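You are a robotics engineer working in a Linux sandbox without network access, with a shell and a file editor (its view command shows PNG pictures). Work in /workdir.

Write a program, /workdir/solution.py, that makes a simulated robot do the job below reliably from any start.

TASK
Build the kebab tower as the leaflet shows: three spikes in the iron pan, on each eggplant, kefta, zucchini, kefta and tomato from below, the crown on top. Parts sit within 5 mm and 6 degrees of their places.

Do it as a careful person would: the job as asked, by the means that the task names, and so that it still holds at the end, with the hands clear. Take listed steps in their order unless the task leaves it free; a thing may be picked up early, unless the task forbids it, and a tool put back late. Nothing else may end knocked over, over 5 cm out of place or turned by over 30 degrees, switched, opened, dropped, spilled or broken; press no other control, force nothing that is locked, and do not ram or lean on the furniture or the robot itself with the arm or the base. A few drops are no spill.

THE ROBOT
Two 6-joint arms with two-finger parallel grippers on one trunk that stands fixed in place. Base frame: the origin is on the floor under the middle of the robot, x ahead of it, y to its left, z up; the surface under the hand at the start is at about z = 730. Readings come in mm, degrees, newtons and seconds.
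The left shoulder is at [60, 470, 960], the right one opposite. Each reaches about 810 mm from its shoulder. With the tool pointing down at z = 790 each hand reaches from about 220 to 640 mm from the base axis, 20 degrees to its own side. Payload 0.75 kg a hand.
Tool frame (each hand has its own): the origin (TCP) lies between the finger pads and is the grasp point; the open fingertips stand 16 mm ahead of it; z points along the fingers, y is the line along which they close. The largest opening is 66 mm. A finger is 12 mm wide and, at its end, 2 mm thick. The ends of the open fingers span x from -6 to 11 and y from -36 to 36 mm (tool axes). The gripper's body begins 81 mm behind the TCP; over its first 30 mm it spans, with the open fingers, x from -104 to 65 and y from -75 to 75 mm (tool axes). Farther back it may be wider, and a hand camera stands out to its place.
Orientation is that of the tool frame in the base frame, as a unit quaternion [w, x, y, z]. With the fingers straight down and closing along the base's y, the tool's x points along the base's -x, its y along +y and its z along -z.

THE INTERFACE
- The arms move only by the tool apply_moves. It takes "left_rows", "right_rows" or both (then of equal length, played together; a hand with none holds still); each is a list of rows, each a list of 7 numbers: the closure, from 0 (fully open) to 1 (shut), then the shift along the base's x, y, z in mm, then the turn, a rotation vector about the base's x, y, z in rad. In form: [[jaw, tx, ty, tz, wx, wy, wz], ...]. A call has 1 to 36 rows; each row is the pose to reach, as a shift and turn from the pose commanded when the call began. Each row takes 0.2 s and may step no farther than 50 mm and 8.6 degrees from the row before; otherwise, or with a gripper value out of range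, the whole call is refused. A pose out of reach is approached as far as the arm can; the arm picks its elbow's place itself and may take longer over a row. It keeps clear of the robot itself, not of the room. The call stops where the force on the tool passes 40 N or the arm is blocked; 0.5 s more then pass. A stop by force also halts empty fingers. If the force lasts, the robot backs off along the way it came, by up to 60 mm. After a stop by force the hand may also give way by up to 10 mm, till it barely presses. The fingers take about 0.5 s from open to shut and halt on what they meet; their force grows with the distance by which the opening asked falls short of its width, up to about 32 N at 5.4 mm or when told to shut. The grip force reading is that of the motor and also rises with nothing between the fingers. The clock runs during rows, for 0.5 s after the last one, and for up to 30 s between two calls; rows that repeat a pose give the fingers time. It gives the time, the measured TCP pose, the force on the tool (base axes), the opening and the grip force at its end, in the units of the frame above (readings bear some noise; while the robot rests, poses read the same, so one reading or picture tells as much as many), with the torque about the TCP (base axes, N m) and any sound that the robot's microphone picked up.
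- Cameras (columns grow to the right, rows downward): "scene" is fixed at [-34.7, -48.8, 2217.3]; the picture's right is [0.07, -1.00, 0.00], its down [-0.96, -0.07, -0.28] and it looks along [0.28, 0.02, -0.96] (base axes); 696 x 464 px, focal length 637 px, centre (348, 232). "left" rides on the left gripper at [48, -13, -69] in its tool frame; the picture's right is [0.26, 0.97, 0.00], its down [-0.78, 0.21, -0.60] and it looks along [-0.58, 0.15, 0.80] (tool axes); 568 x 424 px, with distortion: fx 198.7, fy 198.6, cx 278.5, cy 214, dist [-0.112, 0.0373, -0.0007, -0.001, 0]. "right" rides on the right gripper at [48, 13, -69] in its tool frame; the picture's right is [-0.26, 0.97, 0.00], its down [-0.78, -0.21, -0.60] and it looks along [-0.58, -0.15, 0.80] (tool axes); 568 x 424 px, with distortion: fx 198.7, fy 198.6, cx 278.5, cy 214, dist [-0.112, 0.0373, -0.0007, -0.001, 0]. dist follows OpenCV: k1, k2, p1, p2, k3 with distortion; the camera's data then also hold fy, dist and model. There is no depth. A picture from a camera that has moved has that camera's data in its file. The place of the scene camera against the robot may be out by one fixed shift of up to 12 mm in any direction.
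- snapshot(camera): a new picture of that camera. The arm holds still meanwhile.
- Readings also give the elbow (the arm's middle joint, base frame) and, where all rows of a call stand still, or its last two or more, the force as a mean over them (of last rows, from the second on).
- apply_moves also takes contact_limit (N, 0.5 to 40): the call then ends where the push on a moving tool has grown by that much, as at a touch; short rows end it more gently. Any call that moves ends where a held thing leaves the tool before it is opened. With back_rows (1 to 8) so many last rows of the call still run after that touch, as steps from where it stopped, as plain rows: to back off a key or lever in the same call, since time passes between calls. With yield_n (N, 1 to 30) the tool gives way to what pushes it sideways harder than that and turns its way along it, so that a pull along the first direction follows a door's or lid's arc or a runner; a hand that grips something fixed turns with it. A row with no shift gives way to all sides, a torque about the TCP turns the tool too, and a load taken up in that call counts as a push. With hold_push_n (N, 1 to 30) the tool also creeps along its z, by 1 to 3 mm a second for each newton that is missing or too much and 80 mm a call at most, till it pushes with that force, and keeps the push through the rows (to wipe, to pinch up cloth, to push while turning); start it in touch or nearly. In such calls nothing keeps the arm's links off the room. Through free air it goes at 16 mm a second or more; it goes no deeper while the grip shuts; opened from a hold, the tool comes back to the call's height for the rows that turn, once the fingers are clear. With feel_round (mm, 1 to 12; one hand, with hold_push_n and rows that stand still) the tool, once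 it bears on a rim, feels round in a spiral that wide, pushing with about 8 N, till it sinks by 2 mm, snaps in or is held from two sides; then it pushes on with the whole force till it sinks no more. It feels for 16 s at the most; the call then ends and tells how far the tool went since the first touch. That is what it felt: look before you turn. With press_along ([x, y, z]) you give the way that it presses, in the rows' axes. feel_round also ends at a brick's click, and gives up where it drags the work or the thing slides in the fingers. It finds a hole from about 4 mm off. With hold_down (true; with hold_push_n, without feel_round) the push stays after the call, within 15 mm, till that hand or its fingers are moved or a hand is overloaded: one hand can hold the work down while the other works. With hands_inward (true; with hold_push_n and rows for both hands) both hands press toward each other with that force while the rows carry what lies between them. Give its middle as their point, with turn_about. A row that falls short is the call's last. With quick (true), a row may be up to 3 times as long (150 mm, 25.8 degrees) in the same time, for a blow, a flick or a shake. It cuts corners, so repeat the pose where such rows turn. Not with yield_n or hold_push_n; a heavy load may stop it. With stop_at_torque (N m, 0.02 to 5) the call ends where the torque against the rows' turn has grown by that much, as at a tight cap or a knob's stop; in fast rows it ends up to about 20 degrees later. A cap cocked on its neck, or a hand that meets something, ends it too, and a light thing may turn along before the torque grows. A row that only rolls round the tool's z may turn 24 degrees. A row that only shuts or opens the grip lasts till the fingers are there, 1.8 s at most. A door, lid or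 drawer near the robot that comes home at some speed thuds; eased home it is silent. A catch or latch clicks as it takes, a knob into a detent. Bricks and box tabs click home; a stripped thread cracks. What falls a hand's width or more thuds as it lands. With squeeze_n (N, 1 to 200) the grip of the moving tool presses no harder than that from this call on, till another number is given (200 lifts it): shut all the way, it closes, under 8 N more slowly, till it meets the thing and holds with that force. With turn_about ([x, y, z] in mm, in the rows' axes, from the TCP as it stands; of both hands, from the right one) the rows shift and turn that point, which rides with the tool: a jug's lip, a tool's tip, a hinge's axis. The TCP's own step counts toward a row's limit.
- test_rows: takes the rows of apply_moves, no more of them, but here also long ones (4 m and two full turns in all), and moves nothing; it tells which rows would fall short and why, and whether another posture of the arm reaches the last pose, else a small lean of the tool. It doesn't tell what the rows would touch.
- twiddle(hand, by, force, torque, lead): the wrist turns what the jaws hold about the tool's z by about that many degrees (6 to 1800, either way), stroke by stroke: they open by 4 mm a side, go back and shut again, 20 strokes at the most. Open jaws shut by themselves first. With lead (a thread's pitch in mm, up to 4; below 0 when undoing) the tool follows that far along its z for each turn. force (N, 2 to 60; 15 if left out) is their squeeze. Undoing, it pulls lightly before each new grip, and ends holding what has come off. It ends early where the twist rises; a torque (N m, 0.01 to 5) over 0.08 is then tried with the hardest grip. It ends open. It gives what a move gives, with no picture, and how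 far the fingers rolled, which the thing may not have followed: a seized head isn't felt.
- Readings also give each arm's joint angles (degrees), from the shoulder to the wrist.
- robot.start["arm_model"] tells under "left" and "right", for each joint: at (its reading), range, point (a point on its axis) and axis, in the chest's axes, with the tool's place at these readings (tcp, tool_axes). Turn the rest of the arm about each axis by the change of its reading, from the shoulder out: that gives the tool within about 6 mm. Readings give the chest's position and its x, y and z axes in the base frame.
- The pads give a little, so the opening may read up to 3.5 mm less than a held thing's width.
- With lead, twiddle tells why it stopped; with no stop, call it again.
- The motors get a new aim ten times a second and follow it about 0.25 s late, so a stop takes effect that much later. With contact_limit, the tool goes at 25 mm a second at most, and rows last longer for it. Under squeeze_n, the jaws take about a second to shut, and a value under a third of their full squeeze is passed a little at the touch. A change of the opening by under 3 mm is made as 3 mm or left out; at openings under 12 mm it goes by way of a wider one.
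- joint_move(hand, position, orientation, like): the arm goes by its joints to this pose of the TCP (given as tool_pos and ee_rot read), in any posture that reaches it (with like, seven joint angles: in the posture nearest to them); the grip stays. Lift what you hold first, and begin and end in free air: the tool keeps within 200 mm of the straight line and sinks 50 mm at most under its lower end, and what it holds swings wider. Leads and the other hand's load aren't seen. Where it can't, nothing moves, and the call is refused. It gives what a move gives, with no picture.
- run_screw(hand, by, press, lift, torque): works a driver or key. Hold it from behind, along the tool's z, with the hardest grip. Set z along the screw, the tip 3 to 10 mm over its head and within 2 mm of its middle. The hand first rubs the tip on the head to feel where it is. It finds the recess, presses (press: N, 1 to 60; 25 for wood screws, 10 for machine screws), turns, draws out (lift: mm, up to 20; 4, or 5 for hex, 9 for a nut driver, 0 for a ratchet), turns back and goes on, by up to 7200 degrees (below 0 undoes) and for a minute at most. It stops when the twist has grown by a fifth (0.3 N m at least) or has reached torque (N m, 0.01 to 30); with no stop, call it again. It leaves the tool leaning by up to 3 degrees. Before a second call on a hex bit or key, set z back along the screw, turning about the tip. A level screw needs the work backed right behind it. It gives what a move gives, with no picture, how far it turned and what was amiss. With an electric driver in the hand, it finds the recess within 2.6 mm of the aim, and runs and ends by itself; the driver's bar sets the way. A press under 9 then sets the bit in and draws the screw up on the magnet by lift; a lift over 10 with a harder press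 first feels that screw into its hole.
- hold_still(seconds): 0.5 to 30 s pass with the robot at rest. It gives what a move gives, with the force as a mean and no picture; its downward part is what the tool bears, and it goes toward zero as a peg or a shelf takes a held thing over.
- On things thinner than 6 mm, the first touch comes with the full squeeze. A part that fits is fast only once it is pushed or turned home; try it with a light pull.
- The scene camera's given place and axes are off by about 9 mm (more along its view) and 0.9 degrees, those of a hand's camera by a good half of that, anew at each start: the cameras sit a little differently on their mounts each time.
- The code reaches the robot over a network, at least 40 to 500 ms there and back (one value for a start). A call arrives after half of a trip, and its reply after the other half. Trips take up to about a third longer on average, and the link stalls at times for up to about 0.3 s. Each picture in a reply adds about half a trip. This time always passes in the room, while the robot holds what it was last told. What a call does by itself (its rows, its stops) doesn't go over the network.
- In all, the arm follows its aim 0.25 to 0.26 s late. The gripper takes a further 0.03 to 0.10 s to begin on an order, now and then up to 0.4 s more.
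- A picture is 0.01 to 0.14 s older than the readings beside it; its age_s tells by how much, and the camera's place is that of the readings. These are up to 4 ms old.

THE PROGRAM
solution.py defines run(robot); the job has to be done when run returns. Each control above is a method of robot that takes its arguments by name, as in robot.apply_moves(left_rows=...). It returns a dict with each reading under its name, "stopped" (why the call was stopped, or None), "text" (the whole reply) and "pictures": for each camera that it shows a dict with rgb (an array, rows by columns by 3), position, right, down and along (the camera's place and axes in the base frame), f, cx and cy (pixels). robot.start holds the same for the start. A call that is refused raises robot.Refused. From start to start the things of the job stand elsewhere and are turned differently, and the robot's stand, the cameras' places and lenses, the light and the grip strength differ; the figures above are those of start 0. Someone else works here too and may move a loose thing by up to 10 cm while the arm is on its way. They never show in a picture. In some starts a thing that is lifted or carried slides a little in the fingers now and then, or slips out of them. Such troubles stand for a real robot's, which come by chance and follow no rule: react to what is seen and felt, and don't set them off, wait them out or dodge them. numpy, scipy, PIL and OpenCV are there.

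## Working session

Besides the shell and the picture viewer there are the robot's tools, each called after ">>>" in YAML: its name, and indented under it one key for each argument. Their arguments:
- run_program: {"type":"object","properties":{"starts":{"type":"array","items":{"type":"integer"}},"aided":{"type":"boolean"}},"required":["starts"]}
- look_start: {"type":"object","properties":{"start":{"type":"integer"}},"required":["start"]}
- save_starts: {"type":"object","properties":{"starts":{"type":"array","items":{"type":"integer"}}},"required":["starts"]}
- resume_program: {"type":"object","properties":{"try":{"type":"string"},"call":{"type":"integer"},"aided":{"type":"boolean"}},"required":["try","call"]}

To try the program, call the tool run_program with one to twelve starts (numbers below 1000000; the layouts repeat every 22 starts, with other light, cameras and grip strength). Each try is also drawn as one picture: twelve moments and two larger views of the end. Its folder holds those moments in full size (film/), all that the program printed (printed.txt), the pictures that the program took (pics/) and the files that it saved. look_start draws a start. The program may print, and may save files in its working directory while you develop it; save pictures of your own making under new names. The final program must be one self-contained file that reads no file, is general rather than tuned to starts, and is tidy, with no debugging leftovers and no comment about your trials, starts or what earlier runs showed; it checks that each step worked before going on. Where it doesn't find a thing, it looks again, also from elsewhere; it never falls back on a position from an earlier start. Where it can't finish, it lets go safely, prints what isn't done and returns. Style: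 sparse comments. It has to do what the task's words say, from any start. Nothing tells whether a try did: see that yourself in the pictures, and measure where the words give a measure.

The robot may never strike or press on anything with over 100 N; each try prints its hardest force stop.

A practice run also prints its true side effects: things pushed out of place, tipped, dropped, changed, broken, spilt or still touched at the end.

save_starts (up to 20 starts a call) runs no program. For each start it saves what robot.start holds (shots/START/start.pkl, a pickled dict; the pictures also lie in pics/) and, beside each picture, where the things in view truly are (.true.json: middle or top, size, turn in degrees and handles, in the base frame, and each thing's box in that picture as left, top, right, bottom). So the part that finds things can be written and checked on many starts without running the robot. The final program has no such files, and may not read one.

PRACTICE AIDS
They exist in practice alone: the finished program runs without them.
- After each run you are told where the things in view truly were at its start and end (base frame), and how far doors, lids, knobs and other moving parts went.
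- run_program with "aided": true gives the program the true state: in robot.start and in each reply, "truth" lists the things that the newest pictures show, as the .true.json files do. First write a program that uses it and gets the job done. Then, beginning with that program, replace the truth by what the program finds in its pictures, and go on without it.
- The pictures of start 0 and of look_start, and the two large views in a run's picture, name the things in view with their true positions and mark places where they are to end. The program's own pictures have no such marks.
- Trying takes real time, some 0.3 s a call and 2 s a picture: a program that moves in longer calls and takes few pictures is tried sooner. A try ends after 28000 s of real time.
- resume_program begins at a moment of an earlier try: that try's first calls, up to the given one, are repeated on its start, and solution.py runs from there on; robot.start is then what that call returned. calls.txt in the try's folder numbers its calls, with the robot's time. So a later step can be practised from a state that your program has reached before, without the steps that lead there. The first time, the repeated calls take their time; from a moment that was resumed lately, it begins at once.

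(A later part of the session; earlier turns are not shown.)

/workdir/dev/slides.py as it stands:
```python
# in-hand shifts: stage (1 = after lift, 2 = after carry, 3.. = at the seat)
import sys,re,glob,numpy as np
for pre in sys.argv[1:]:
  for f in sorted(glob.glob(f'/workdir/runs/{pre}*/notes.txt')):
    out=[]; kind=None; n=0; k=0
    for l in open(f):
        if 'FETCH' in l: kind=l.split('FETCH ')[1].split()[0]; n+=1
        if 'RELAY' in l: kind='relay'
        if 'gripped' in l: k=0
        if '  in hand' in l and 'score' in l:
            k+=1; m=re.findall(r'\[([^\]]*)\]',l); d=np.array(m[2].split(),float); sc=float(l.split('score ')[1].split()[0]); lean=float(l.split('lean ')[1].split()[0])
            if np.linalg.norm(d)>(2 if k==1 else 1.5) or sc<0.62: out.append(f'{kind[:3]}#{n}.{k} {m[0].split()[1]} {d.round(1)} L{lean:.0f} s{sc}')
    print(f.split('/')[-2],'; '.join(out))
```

```bash
cd /workdir; for s in 1 2 3 4; do echo == $s; grep -E "INJECT|fallen|TROUBLE|FETCH|  pick|gripped|PLACED|approach|confirm spike|STOPPED" runs/016_start$s/notes.txt | cut -c1-150 | sed 's/  */ /g' | head -48; done
```

```text
== 1
[c98 p42 54s] FETCH spike 0 [ 531.78 -195.21 733.78] costs [5.92 6.39 7.26 4.71 5.53 6.41 2.62 4.97 6.68]
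[c98 p42 54s] pick right heading -12.06 tilt 35.0 rise 0.0
[c100 p43 54s] confirm spike [ 0.67 -0.11 -0.03] lean 0.33 score 0.74
[c100 p43 54s] confirm spike [0.35 0.17 0.4 ] lean 0.66 score 0.79
[c100 p43 54s] confirm spike [-0.32 -1.15 0.21] lean 0.09 score 0.83
[c102 p44 54s] confirm spike [ 0.5 0.43 -0.29] lean 0.63 score 0.84
[c104 p44 54s] gripped 4.9 of 5.3 miss [ 0.64 0.32 -0.49] 21.3
[c106 p45 54s] approach cost 2.08 height 0.0 heading 48.06 [46.59 54.02 53.58 1.3 37.14 1.48]
[c107 p45 55s] INJECT drop spike [528.65 15.96 829.63]
[c108 p45 55s] TROUBLE the held thing left the tool
[c109 p45 55s] approach cost 2.08 height 0.0 heading 48.06 [46.59 54.02 53.58 1.3 37.14 1.48]
[c127 p55 56s] PLACED spike True [-1.93 -1.14 3.5 ] 1.17 [0.69 0.62]
[c127 p55 56s] FETCH spike 1 [ 540.33 -141.78 734.31] costs [4.81 4.25 2.49 2.43]
[c127 p55 56s] pick right heading 6.29 tilt 35.0 rise 0.0
[c129 p56 57s] confirm spike [ 0.91 0.75 -0.31] lean 0.24 score 0.79
[c131 p57 57s] confirm spike [0.04 0.08 0.11] lean 0.38 score 0.84
[c133 p57 57s] gripped 5.1 of 5.3 miss [ 1.21 -0.02 0.28] 21.0
[c135 p58 57s] approach cost 1.35 height 0.0 heading 54.09 [54.08 50.84 60.02 -0.06 33.96 3.74]
[c137 p58 57s] INJECT drop spike [477.77 23.99 821.8 ]
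[c138 p58 57s] TROUBLE the held thing left the tool
[c173 p72 61s] PLACED spike False [-3.77 -1.27 -4.54] 0.57 [0.27 0.17 0.29]
[c203 p86 77s] fallen 0.47 [537. 102. 755.] [0.58 0.8 0.1 ] [0.9 0.8]
[c203 p86 78s] FETCH spike 1 [ 523.33 -249.47 734.02] costs [ 4.75 10001.16 2.45 10000.94]
[c203 p86 78s] pick right heading 42.33 tilt 30.0 rise 0.0
[c205 p87 78s] confirm spike [ 0.21 -0.23 -0.09] lean 0.27 score 0.85
[c207 p88 78s] confirm spike [ 0.68 0.56 -1.03] lean 0.91 score 0.93
[c209 p88 78s] gripped 4.9 of 5.3 miss [-0.37 0.33 0.12] 21.3
[c211 p89 78s] approach cost 2.4 height 0.0 heading 53.94 [54.15 53.94 51.75 -0.27 43.96 3.75]
[c226 p97 79s] PLACED spike True [ 1.2 0.49 -4.54] 0.86 [0.78 0.67]
[c226 p97 80s] FETCH spike 2 [485.15 30.65 744.8 ] costs [10000.94]
[c226 p97 80s] FETCH spike 2 [485.15 30.65 744.8 ] costs [10000.94]
[c226 p97 80s] FETCH spike 2 [485.15 30.65 744.8 ] costs [10000.94]
[c226 p97 80s] TROUBLE no hand can bring the spike to its place
[c258 p111 84s] PLACED spike False [-1.53 -0.56 -8.56] 0.3 [0.31 0.47 0.19]
[c288 p125 104s] fallen 0.48 [537. 102. 755.] [0.58 0.8 0.1 ] [0.92 0.8 ]
[c288 p125 105s] FETCH spike 2 [484.52 30.99 745.64] costs [10000.94]
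[c288 p125 105s] FETCH spike 2 [484.52 30.99 745.64] costs [10000.94]
[c288 p125 105s] FETCH spike 2 [484.52 30.99 745.64] costs [10000.94]
[c288 p125 105s] TROUBLE no hand can bring the spike to its place
[c320 p139 109s] PLACED spike False [-0.68 2.38 -1.12] 0.2 [0.19 0.14 0.2 ]
[c350 p153 122s] fallen 0.48 [535. 102. 758.] [0.58 0.8 0.1 ] [0.91 0.77]
[c350 p153 123s] FETCH spike 2 [483.58 30.35 746.17] costs [10000.94]
[c350 p153 123s] FETCH spike 2 [483.58 30.35 746.17] costs [10000.94]
[c350 p153 123s] FETCH spike 2 [483.58 30.35 746.17] costs [10000.94]
[c350 p153 123s] TROUBLE no hand can bring the spike to its place
[c382 p167 127s] PLACED spike False [-3.81 3.1 -3.24] 0.46 [0.29 0.12 0.15]
[c412 p181 146s] fallen 0.48 [535. 102. 756.5] [0.58 0.8 0.12] [0.92 0.78]
[c412 p181 147s] FETCH spike 2 [484.1 30.23 745.11] costs [10000.94]
== 2
[c34 p14 24s] FETCH spike 0 [ 570.85 -144.03 734.23] costs [5.48 4.74 5.33 4.9 3.2 4.74 5.17 2.22 4.56]
[c34 p14 24s] pick right heading -11.77 tilt 35.0 rise 0.0
[c36 p15 24s] confirm spike [-1.21 -1.59 0.03] lean 0.19 score 0.92
[c36 p15 24s] confirm spike [-0.72 -0.7 0.22] lean 0.25 score 0.85
[c38 p16 24s] confirm spike [-0.9 -0.53 0.43] lean 0.25 score 0.92
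[c40 p16 24s] gripped 4.8 of 5.3 miss [-0.71 -0.48 -0.35] 31.4
[c42 p17 24s] approach cost 1.63 height 0.0 heading 48.05 [44.91 52.45 56.5 2.77 36.89 -2.48]
[c43 p17 24s] INJECT drop spike [ 567.68 -144.32 823.63]
[c44 p17 24s] TROUBLE the held thing left the tool
[c45 p17 24s] approach cost 1.63 height 0.0 heading 48.05 [44.91 52.45 56.5 2.77 36.89 -2.48]
[c51 p19 25s] TROUBLE the place for the spike is not to be made out
[c69 p26 32s] approach cost 1.46 height 0.0 heading 48.49 [44.74 48.72 56.96 3.28 39.32 -2.75]
[c70 p26 33s] INJECT drop spike [ 320.72 -362.13 874.88]
[c71 p26 33s] TROUBLE the held thing left the tool
[c106 p40 37s] PLACED spike False [-2.24 -0.79 -6.51] 0.82 [0.34 0.12 0.18]
[c136 p54 49s] fallen 0.51 [ 413. -328. 740.] [0.91 0.41 0. ] [0.95 0.81]
[c136 p54 50s] FETCH spike 0 [ 338.45 -356.26 745.02] costs [ 4.72 5.26 36.78 3.2 4.69 36.52 2.22 4.17 36. ]
[c136 p54 50s] pick right heading 164.12 tilt 70.0 rise 10.24
[c138 p55 50s] confirm spike [-4.02 -0.69 -0. ] lean 88.17 score 0.64
[c140 p56 51s] confirm spike [-0.45 0.05 -0.12] lean 87.98 score 0.68
[c142 p56 51s] gripped 4.8 of 5.3 miss [ 0.25 0.86 -0.17] 33.0
[c144 p57 51s] approach cost 9.62 height 0.0 heading 5.95 [ 59.44 58.08 66.47 -90.7 49.39 119.29]
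[c154 p61 52s] TROUBLE the spike is not to be made out in the hand
[c172 p68 60s] approach cost 9.88 height 0.0 heading 5.75 [ 59.83 58.62 66.29 -92.1 50.49 120.08]
[c173 p68 60s] INJECT drop spike [537.44 -23.63 833.37]
[c174 p68 60s] TROUBLE the held thing left the tool
[c209 p82 65s] PLACED spike False [ 0.02 1.07 -2.46] 0.4 [0.17 0.13 0.09]
[c209 p82 72s] FETCH spike 0 [ 563.08 -199.24 734.14] costs [5.3 4.66 4.72 4.73 3.14 3.73 4.2 2.23 2.88]
[c209 p82 72s] pick right heading -11.73 tilt 35.0 rise 0.0
[c211 p83 72s] confirm spike [-0.62 -1.25 0.08] lean 0.2 score 0.87
[c211 p83 72s] confirm spike [-0.6 -0.71 -0.03] lean 0.17 score 0.93
[c213 p84 72s] confirm spike [-0.81 -0.17 0.73] lean 0.54 score 0.89
[c215 p84 72s] gripped 4.8 of 5.3 miss [ 1.01 -1.45 1.65] 32.8
[c217 p85 73s] approach cost 1.62 height 0.0 heading 47.72 [44.95 52.5 56.66 2.42 36.83 -1.87]
[c232 p93 74s] PLACED spike True [ 0.97 2.32 -2.43] 0.89 [0.8 0.65]
[c232 p93 74s] FETCH spike 1 [234.27 57.25 734.01] costs [3.2 3.7 2.12 2.87]
[c232 p93 74s] pick right heading 95.9 tilt 30.0 rise 0.0
[c234 p94 74s] confirm spike [ 3.18 10.22 0. ] lean 0.21 score 0.37
[c234 p94 74s] TROUBLE the spike is not where it was
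[c266 p108 79s] PLACED spike False [ 0.48 -3.34 -1.24] 0.57 [0.17 0.15 0.16]
[c296 p122 93s] fallen 0.39 [599. 52. 755.] [ 0.62 0.79 -0.03] [0.92 0.89]
[c296 p122 94s] FETCH spike 1 [540.72 -20.2 757.93] costs [ 3.11 42.79 2.09 43.55]
[c296 p122 94s] pick left heading -68.15 tilt 70.0 rise 0.0
[c298 p123 95s] confirm spike [-0.51 -1.04 -0.23] lean 89.0 score 0.7
[c300 p124 95s] confirm spike [ 1.41 0.09 -1.55] lean 88.13 score 0.74
[c302 p124 95s] gripped 4.8 of 5.3 miss [ 1.92 -0.51 -0.43] 28.9
[c304 p125 95s] approach cost 7.41 height 0.0 heading -114.14 [-26.19 50.11 68.69 -75.04 77.73 113.22]
[c311 p127 96s] TROUBLE the spike is not to be made out in the hand
== 3
[c34 p14 24s] FETCH spike 2 [ 593.84 -136.85 734.46] costs [11.68 10.49 10.41 7.84 7.24 7.35 3.58 2.02 3.56]
[c34 p14 24s] pick right heading 0.08 tilt 45.0 rise 0.0
[c36 p15 24s] confirm spike [-0.12 -1.49 0.13] lean 0.49 score 0.92
[c36 p15 24s] confirm spike [-0.56 -0.73 0.46] lean 0.29 score 0.92
[c38 p16 25s] confirm spike [-2.03 -0.3 1.39] lean 1.17 score 0.83
[c40 p16 25s] gripped 5.0 of 5.3 miss [2.37 0.06 0.59] 29.2
[c42 p17 25s] approach cost 4.98 height 0.0 heading 42.0 [41.57 60.46 45.87 -1.85 30.45 0.57]
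[c43 p17 25s] INJECT drop spike [ 591.15 -130.01 824.19]
[c44 p17 25s] TROUBLE the held thing left the tool
[c79 p31 29s] PLACED spike False [ 0.07 -0.4 1.05] 0.21 [0.25 0.17 0.07]
[c109 p45 41s] fallen 0.54 [ 491. -156. 752.] [0.97 0.24 0.1 ] [0.82 0.81]
[c109 p45 42s] FETCH spike 2 [ 614.63 -245.78 735.06] costs [ 10.43 10.69 10004.8 7.47 7.75 10001. 2.03 3.39 10000.86]
[c109 p45 42s] pick right heading 65.38 tilt 45.0 rise 0.0
[c111 p46 42s] confirm spike [-1.29 0.29 0.38] lean 0.56 score 0.94
[c111 p46 42s] confirm spike [-2.27 0.77 0.3 ] lean 0.22 score 0.93
[c113 p47 43s] confirm spike [ 0.22 -0.11 -0.15] lean 0.36 score 0.85
[c115 p47 43s] gripped 5.0 of 5.3 miss [0.73 0.28 0.87] 29.7
[c117 p48 43s] approach cost 5.45 height 0.0 heading 42.09 [41.51 60.94 44.83 -1.65 30.95 0.51]
[c132 p56 44s] PLACED spike True [-0.8 2.29 -2.57] 0.34 [0.91 0.65]
[c132 p56 44s] FETCH spike 0 [ 602.52 -190.62 734.76] costs [ 6.77 10001. 1.68 10000.86]
[c132 p56 44s] pick right heading 48.24 tilt 40.0 rise 0.0
[c134 p57 44s] confirm spike [ 1.59 -0.45 0.42] lean 0.22 score 0.88
[c136 p58 44s] confirm spike [-0.7 -0.62 -0.01] lean 0.11 score 0.86
[c138 p58 44s] gripped 5.0 of 5.3 miss [1.15 0.35 0.43] 31.2
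[c140 p59 45s] approach cost 3.74 height 0.0 heading 47.9 [48.61 58.27 47.85 -3.38 35.75 2.63]
[c142 p59 45s] INJECT drop spike [535.49 50.33 828.61]
[c143 p59 45s] TROUBLE the held thing left the tool
[c178 p73 48s] PLACED spike False [ 0.39 2.42 -3.18] 1.36 [0.19 0.11 0.39]
[c208 p87 61s] fallen 0.54 [ 491. -156. 752.] [0.97 0.24 0.1 ] [0.8 0.88]
[c208 p87 61s] FETCH spike 0 [ 579.07 -135.59 760.23] costs [53.52 52.24]
[c208 p87 61s] pick right heading 70.48 tilt 70.0 rise 4.3
[c211 p88 61s] confirm spike [0.53 0.32 0.05] lean 83.65 score 0.68
[c213 p89 62s] confirm spike [ 0.64 2.54 -0.7 ] lean 83.16 score 0.78
[c215 p89 62s] gripped 5.0 of 5.3 miss [0.27 0.02 0.17] 29.9
[c217 p90 62s] approach cost 9.94 height 0.0 heading 77.87 [ 38.21 59.6 62.99 94.48 38. -113.73]
[c233 p98 63s] PLACED spike True [-1.52 0.94 0.39] 1.71 [1. 0.63]
[c233 p98 63s] TROUBLE no spike is to be seen
[c265 p112 67s] PLACED spike False [-2.63 -0.11 -4.89] 0.42 [0.39 0.32 0.1 ]
[c295 p126 82s] fallen 0.39 [599. 136. 750.5] [ 0.66 0.73 -0.19] [0.94 0.78]
[c295 p126 82s] FETCH spike 1 [539.1 69.62 767.96] costs [30.93]
[c295 p126 82s] pick left heading -86.83 tilt 65.0 rise 0.0
[c297 p127 83s] confirm spike [-0.8 -1.23 -0.19] lean 79.54 score 0.78
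[c299 p128 83s] confirm spike [-1.33 -0.67 -0.28] lean 79.45 score 0.58
[c301 p128 83s] gripped 4.8 of 5.3 miss [-1.42 1.21 -0.16] 28.2
[c303 p129 83s] approach cost 7.83 height 0.0 heading -11.98 [ -58.95 58.05 62.16 82.15 39.29 -100.26]
[c304 p129 83s] INJECT drop spike [540.5 64.65 999.45]
[c305 p129 83s] TROUBLE the held thing left the tool
[c340 p143 87s] PLACED spike False [-0.97 1.36 -0.29] 0.98 [0.3 0.24 0.24]
== 4
[c34 p14 23s] FETCH spike 2 [ 547.79 -147.93 734.18] costs [7.13 6.67 6.24 6.13 5.67 5.5 4.42 2.58 3.91]
[c34 p14 23s] pick right heading -5.97 tilt 40.0 rise 0.0
[c36 p15 24s] confirm spike [ 0.18 -0.13 -0.06] lean 0.31 score 0.93
[c36 p15 24s] confirm spike [-0.33 0.77 0.52] lean 0.08 score 0.87
[c38 p16 24s] confirm spike [0.73 0.67 0.28] lean 0.27 score 0.91
[c40 p16 24s] gripped 5.1 of 5.3 miss [ 1.5 -0.89 0.71] 27.0
[c42 p17 24s] approach cost 1.91 height 0.0 heading 41.67 [44.35 53.33 57.16 -3.23 30.11 5. ]
[c43 p17 24s] INJECT drop spike [547.18 -81.85 816.89]
[c44 p17 24s] TROUBLE the held thing left the tool
[c79 p31 29s] PLACED spike False [ 0.19 -0.15 -1.25] 0.55 [0.11 0.12 0.3 ]
[c109 p45 41s] fallen 0.31 [ 601. -118. 749.] [ 0.85 0.49 -0.17] [0.29 0.25]
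[c109 p45 42s] FETCH spike 2 [ 548.1 -203.98 734.04] costs [6.63 6.52 5.66 5.55 3.8 2.53]
[c109 p45 42s] pick right heading -12.38 tilt 35.0 rise 0.0
[c111 p46 42s] confirm spike [0.2 1.17 0.15] lean 0.12 score 0.91
[c111 p46 42s] confirm spike [-0.26 1.15 0.27] lean 0.21 score 0.85
[c113 p47 43s] confirm spike [-0.02 0.12 0.52] lean 0.28 score 0.9
[c115 p47 43s] gripped 5.1 of 5.3 miss [ 0.43 0.25 -0.15] 26.5
[c117 p48 43s] approach cost 3.03 height 0.0 heading 42.1 [44.13 56.04 49.62 -1.55 39.68 3.36]
[c132 p56 44s] PLACED spike True [ 0.04 0.75 -2.14] 0.46 [0.89 0.83]
[c132 p56 44s] FETCH spike 0 [ 619.81 -336.81 733.99] costs [5.47 4.51 2.26 2.26]
[c132 p56 44s] pick right heading 29.93 tilt 35.0 rise 0.0
[c134 p57 48s] confirm spike [11.14 1.01 0.06] lean 0.1 score 0.19
[c134 p57 48s] TROUBLE the spike is not where it was
[c166 p71 52s] PLACED spike False [-1.18 0.69 -0.98] 0.21 [0.11 0.23 0.18]
[c196 p85 64s] fallen 0.34 [ 607. -190. 761.] [ 0.98 0.17 -0.03] [0.21 0.16]
[c196 p85 65s] FETCH spike 0 [ 549.18 -258.03 734.11] costs [5.53 2.29]
[c196 p85 65s] pick right heading -5.81 tilt 35.0 rise 0.0
[c198 p86 65s] confirm spike [ 0.22 -0.05 0.09] lean 0.12 score 0.85
[c200 p87 65s] confirm spike [ 0.29 -0.01 -0.02] lean 0.02 score 0.91
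[c202 p87 65s] gripped 5.1 of 5.3 miss [-1.22 0.32 -1.25] 27.2
[c204 p88 65s] approach cost 2.15 height 0.0 heading 48.07 [51.65 53.92 53.17 -3. 38.39 5.69]
[c205 p88 66s] INJECT drop spike [487.07 55.77 825.27]
[c206 p88 66s] TROUBLE the held thing left the tool
[c241 p102 69s] PLACED spike False [ 0.34 1.57 -0.05] 0.27 [0.17 0.21 0.2 ]
[c271 p116 82s] fallen 0.43 [543. 138. 750.5] [ 0.52 0.83 -0.19] [0.94 0.89]
[c271 p116 83s] FETCH spike 0 [497.13 59.6 764.66] costs [ 9.47 29.14 7.85 29.64]
[c271 p116 83s] pick left heading -94.56 tilt 70.0 rise 0.0
[c273 p117 83s] confirm spike [-1.54 -4.36 -0.13] lean 79.28 score 0.83
[c275 p118 84s] confirm spike [ 1.47 1.62 -0.34] lean 79.21 score 0.79
[c277 p118 84s] gripped 4.7 of 5.3 miss [0.27 0.42 0.6 ] 27.3
[c279 p119 84s] approach cost 8.84 height 0.0 heading 18.12 [ -62.11 57.26 67.95 76.38 72.46 -122.3 ]
[c294 p127 85s] PLACED spike True [-3.79 -2.65 -0.36] 0.68 [0.81 0.81]
[c294 p127 86s] FETCH spike 1 [ 238.1 -210.94 734.04] costs [8.37]
[c294 p127 86s] pick right heading 144.53 tilt 30.0 rise 0.0
[c296 p128 86s] confirm spike [7.7 6.73 0.16] lean 0.45 score 0.49
[c296 p128 86s] TROUBLE the spike is not where it was
[c328 p142 90s] PLACED spike False [-0.61 0.47 -1.03] 0.54 [0.2 0.11 0.15]
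[c358 p156 103s] fallen 0.34 [ 607. -190. 749.] [ 0.97 0.17 -0.17] [0.22 0.18]
```

```bash
cd /workdir && python3 dev/slides.py 014 015 | cut -c1-330; grep -l "LOST\|left the tool" runs/01[2-5]*/notes.txt; grep -h "found spike" runs/016*/notes.txt | awk '{print $NF}' | sort -n | tr '\n' ' '; grep -n "in hand" runs/016_start2/notes.txt | sed -n '4,9p;15,19p' | cut -c1-170; python3 dev/see.py 016_start2 p57,p58,p60,p61,p125,p126 0 0.7 3
```

```text
014_start10 
014_start11 spi#3.1 p37 [-1.6 -0.7  0.9] L2 s0.49; kef#8.1 p92 [-2.  -0.2  1. ] L15 s0.81
014_start12 kef#8.1 p82 [-5.  -0.4  2.7] L20 s0.93
014_start13 spi#1.2 p19 [ 1.5 -1.7 -5.8] L8 s0.37; spi#1.3 p28 [ 2.2 -3.  -1.3] L5 s0.44; spi#1.4 p37 [ 1.9 -1.7  0.1] L1 s0.56; spi#1.5 p46 [-0.   0.   0.1] L1 s0.55
014_start14 spi#2.1 p28 [ 0.5  0.  -2. ] L0 s0.89; kef#7.2 p75 [ 2.2 -0.2  4. ] L4 s0.75
014_start15 egg#4.1 p52 [-1.5 -0.4  1.5] L1 s0.86
014_start8 spi#1.1 p17 [0.5 0.  2. ] L0 s0.85
014_start9 spi#1.2 p19 [12.8  0.4 13.5] L2 s0.69; spi#1.3 p21 [ 1.5 -0.   0.5] L0 s0.88; spi#2.3 p34 [ 4.9  0.  -1. ] L1 s0.8; tom#16.1 p160 [-0.7  0.2  2. ] L1 s0.96
015_start10 spi#3.1 p39 [ 0.5  0.  -2. ] L0 s0.89; spi#3.2 p41 [-1.  -0.4  3.6] L2 s0.8
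015_start11 spi#2.2 p32 [1.8 0.  0.8] L1 s0.88; kef#8.1 p94 [-2.6 -0.1  1.4] L18 s0.89
015_start13 spi#1.3 p21 [-1.1 -0.1  4.3] L2 s0.83; spi#1.4 p23 [-0.8 -0.4  3.3] L1 s0.82; spi#4.1 p72 [ 0.5 -0.  -2. ] L1 s0.8
015_start15 spi#1.2 p19 [-1.9 -0.6  4.9] L2 s0.76; egg#5.2 p63 [ 0.9  0.  -1.4] L2 s0.89; egg#6.2 p72 [-1.2 -0.   3.4] L1 s0.9; kef#9.3 p103 [-0.8 -0.2  1.3] L1 s0.71; tom#18.1 p184 [-1.2  0.6  2.8] L4 s0.94; tom#18.2 p186 [ 1.5 -0.2 -2.8] L2 s0.9
015_start16 rel#0.2 p37 [1.9 0.2 0.9] L1 s0.81; spi#2.1 p52 [-0.2 -0.9  2.9] L0 s0.82
015_start17 spi#3.1 p41 [ 0.5 -0.  -2. ] L1 s0.89; zuc#11.1 p157 [-1.4  0.3  1.7] L21 s0.95; kef#15.2 p195 [ 4.6 -0.1  8.4] L2 s0.74; tom#17.2 p215 [ 1.4 -0.2 -1.3] L1 s0.94
015_start18 zuc#10.2 p108 [1.8 0.  3.5] L1 s0.8
015_start19 spi#2.1 p47 [-0.2 -0.4  2.9] L0 s0.83; spi#3.2 p60 [-2.3 -0.7  5.6] L2 s0.76; kef#9.1 p118 [-0.6 -0.3  2. ] L1 s0.89
runs/012_start4/notes.txt
runs/014_start11/notes.txt
0.5 0.51 0.51 0.52 0.52 0.52 0.57 0.57 0.61 0.66 0.74 0.78 0.82 0.84 0.85 0.85 0.87 0.88 0.88 0.88 0.88 0.89 0.9 0.9 0.9 0.91 0.91 0.91 0.92 0.92 0.92 0.92 0.92 0.93 0.93 0.94 0.94 0.95 0.95 0.95 0.97 86:[c149 p59 52s]   in hand 10 [76.86 -0.31 45.89] [-0.27 -0.12 -0.11] lean 0.17 score 0.7 width 4.8
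89:[c152 p61 52s]   in hand 10 [77.32 -0.34 45.97] [0.4  0.03 0.16] lean 0.29 score -0.31 width 4.8
137:[c217 p85 73s]   in hand 10 [50.9  -0.   76.73] [ 0.38 -0.    0.61] lean 0.7 score 0.83 width 4.8
139:[c221 p87 73s]   in hand 10 [50.82 -0.12 76.72] [-0.07 -0.12 -0.01] lean 0.25 score 0.82 width 4.8
142:[c224 p89 73s]   in hand 1 [50.66 -0.3  76.65] [-0.04  0.    0.01] lean 0.08 score 0.86 width 4.8
145:[c227 p91 74s]   in hand 10 [50.57 -0.26 76.59] [-0.04  0.03  0.01] lean 0.14 score 0.84 width 4.8
248:[c405 p163 136s]   in hand 10 [139.08   0.02  59.03] [-1.64 -0.01 -0.6 ] lean 0.31 score 0.12 width 4.8
```

View /workdir/v/a.png

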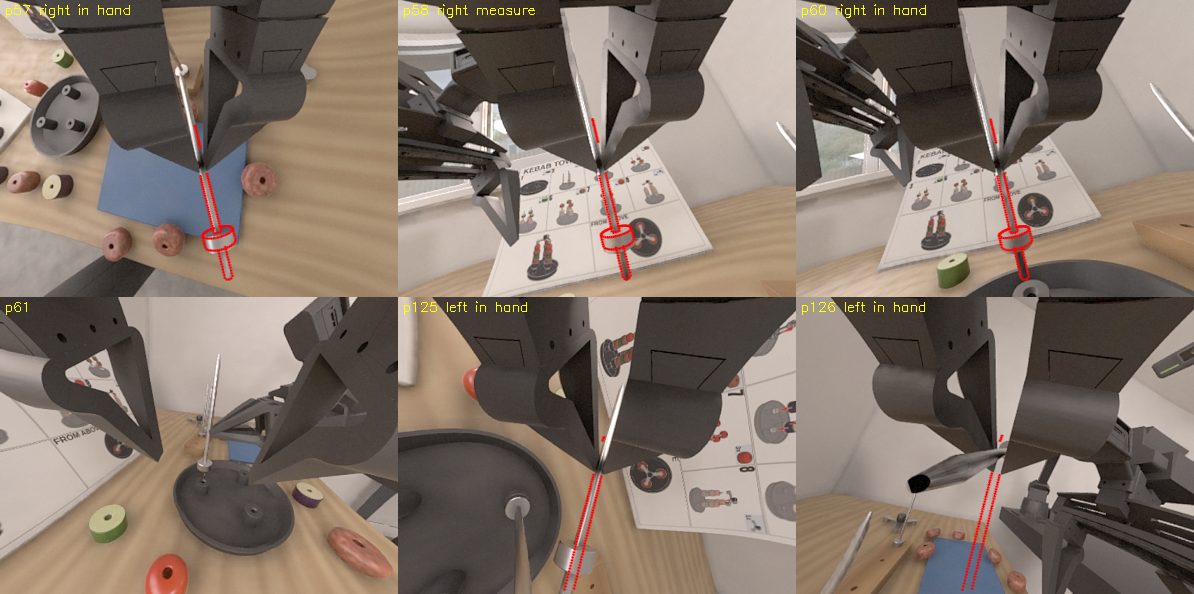

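```bash
cd /workdir && grep -B6 -A2 "LOST\|left the tool" runs/012_start4/notes.txt | cut -c1-200 | head -24; echo; grep -B6 -A2 "LOST\|left the tool" runs/014_start11/notes.txt | cut -c1-200 | head -30
```

```text
[c364 p167 55s]   in hand 2 [12.88 -0.33 25.13] [-0.21 -0.15  0.44] lean 1.76 score 0.87 width 39.0
[c364 p167 55s]   measure side shift [-0.05 -0.81  2.05] base moved [ 0.28 -0.59  0.22] lean 1.79 0.32 scores [0.84 0.93 0.89 0.92]
[c364 p167 55s]   miss [ 0.05 -0.05 92.88] above 83.5 force [6.7, 6.0, 2.4]
[c367 p169 55s]   in hand 2 [13.04 -0.26 24.86] [ 0.16  0.09 -0.31] lean 1.09 score 0.9 width 39.0
[c367 p169 55s]   measure side shift [-0.15 -0.84  2.12] base moved [-0.69 -0.33 -0.16] lean 0.77 0.36 scores [0.93 0.97 0.97 0.93]
[c367 p169 55s]   miss [  0.39  -0.49 106.88] above 83.5 force [12.9, 10.7, 1.9]
[c368 p169 55s] STOPPED right stopped in row 5 (right hand): the held thing left the tool; the commanded pose is now the measured one time: 735.3
left_tool_pos: [473.7, 90.9, 986.6]
left_ee_rot: [0.294, 0.413, 0.846, -0.164]
--
right_grip_force: 0.0
right_joint angles: [41.7, 52.9, 0.0, 28.1, 8.0, 65.1, -12.3]
right_elbow: [264.9, -287.1, 1094.0]
right joints allow a turn about the tool's z of: [180.0, -160.0]
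chest position: [0.1, 0.1, 960.0]
chest axes: [[1.0, 0.0, 0.0], [0.0, 1.0, 0.0], [0.0, 0.0, 1.0]]
stopped in row 5 (right hand): the held thing left the tool; the commanded pose is now the measured one
[c369 p169 55s] LOST kefta [556.01   6.93 951.51]
[c374 p171 55s]   PLACED kefta [ 1.29  2.36 -1.84] 0.48 [0.69 0.88] ['kefta', 'kefta']
[c374 p171 55s] FETCH kefta 0 [ 638.4  -187.7   741.94] costs [13.81 11.06 10.19  8.23]

[c82 p36 31s]   confirm spike [ 0.66  0.38 -1.25] lean 0.44 score 0.85
[c84 p36 31s]   gripped 4.9 of 5.3 miss [0.68 0.03 1.02] 28.9
[c86 p37 31s]   in hand 3 [ 57.94  -0.61 107.66] [-1.61 -0.72  0.93] lean 1.89 score 0.49 width 4.9
[c86 p37 31s]   approach cost 0.32 height 0.0 heading 48.39 [46.4  28.73 92.35 -1.53 35.08 -3.96]
[c87 p37 31s] STOPPED right None 32.72 ["right joints allow a turn about the tool's z of: [180.0, -170.0]"]
[c87 p37 31s] TROUBLE the right arm stopped short (None)
[c88 p37 31s] LOST spike [ 455.69 -100.03  776.59]
[c122 p51 43s] found kefta [ 441.48 -139.36  747.17] lean 18.55 score 0.99
[c122 p51 43s] found tomato [498.86 395.3  745.54] lean 4.39 score 1.0
```

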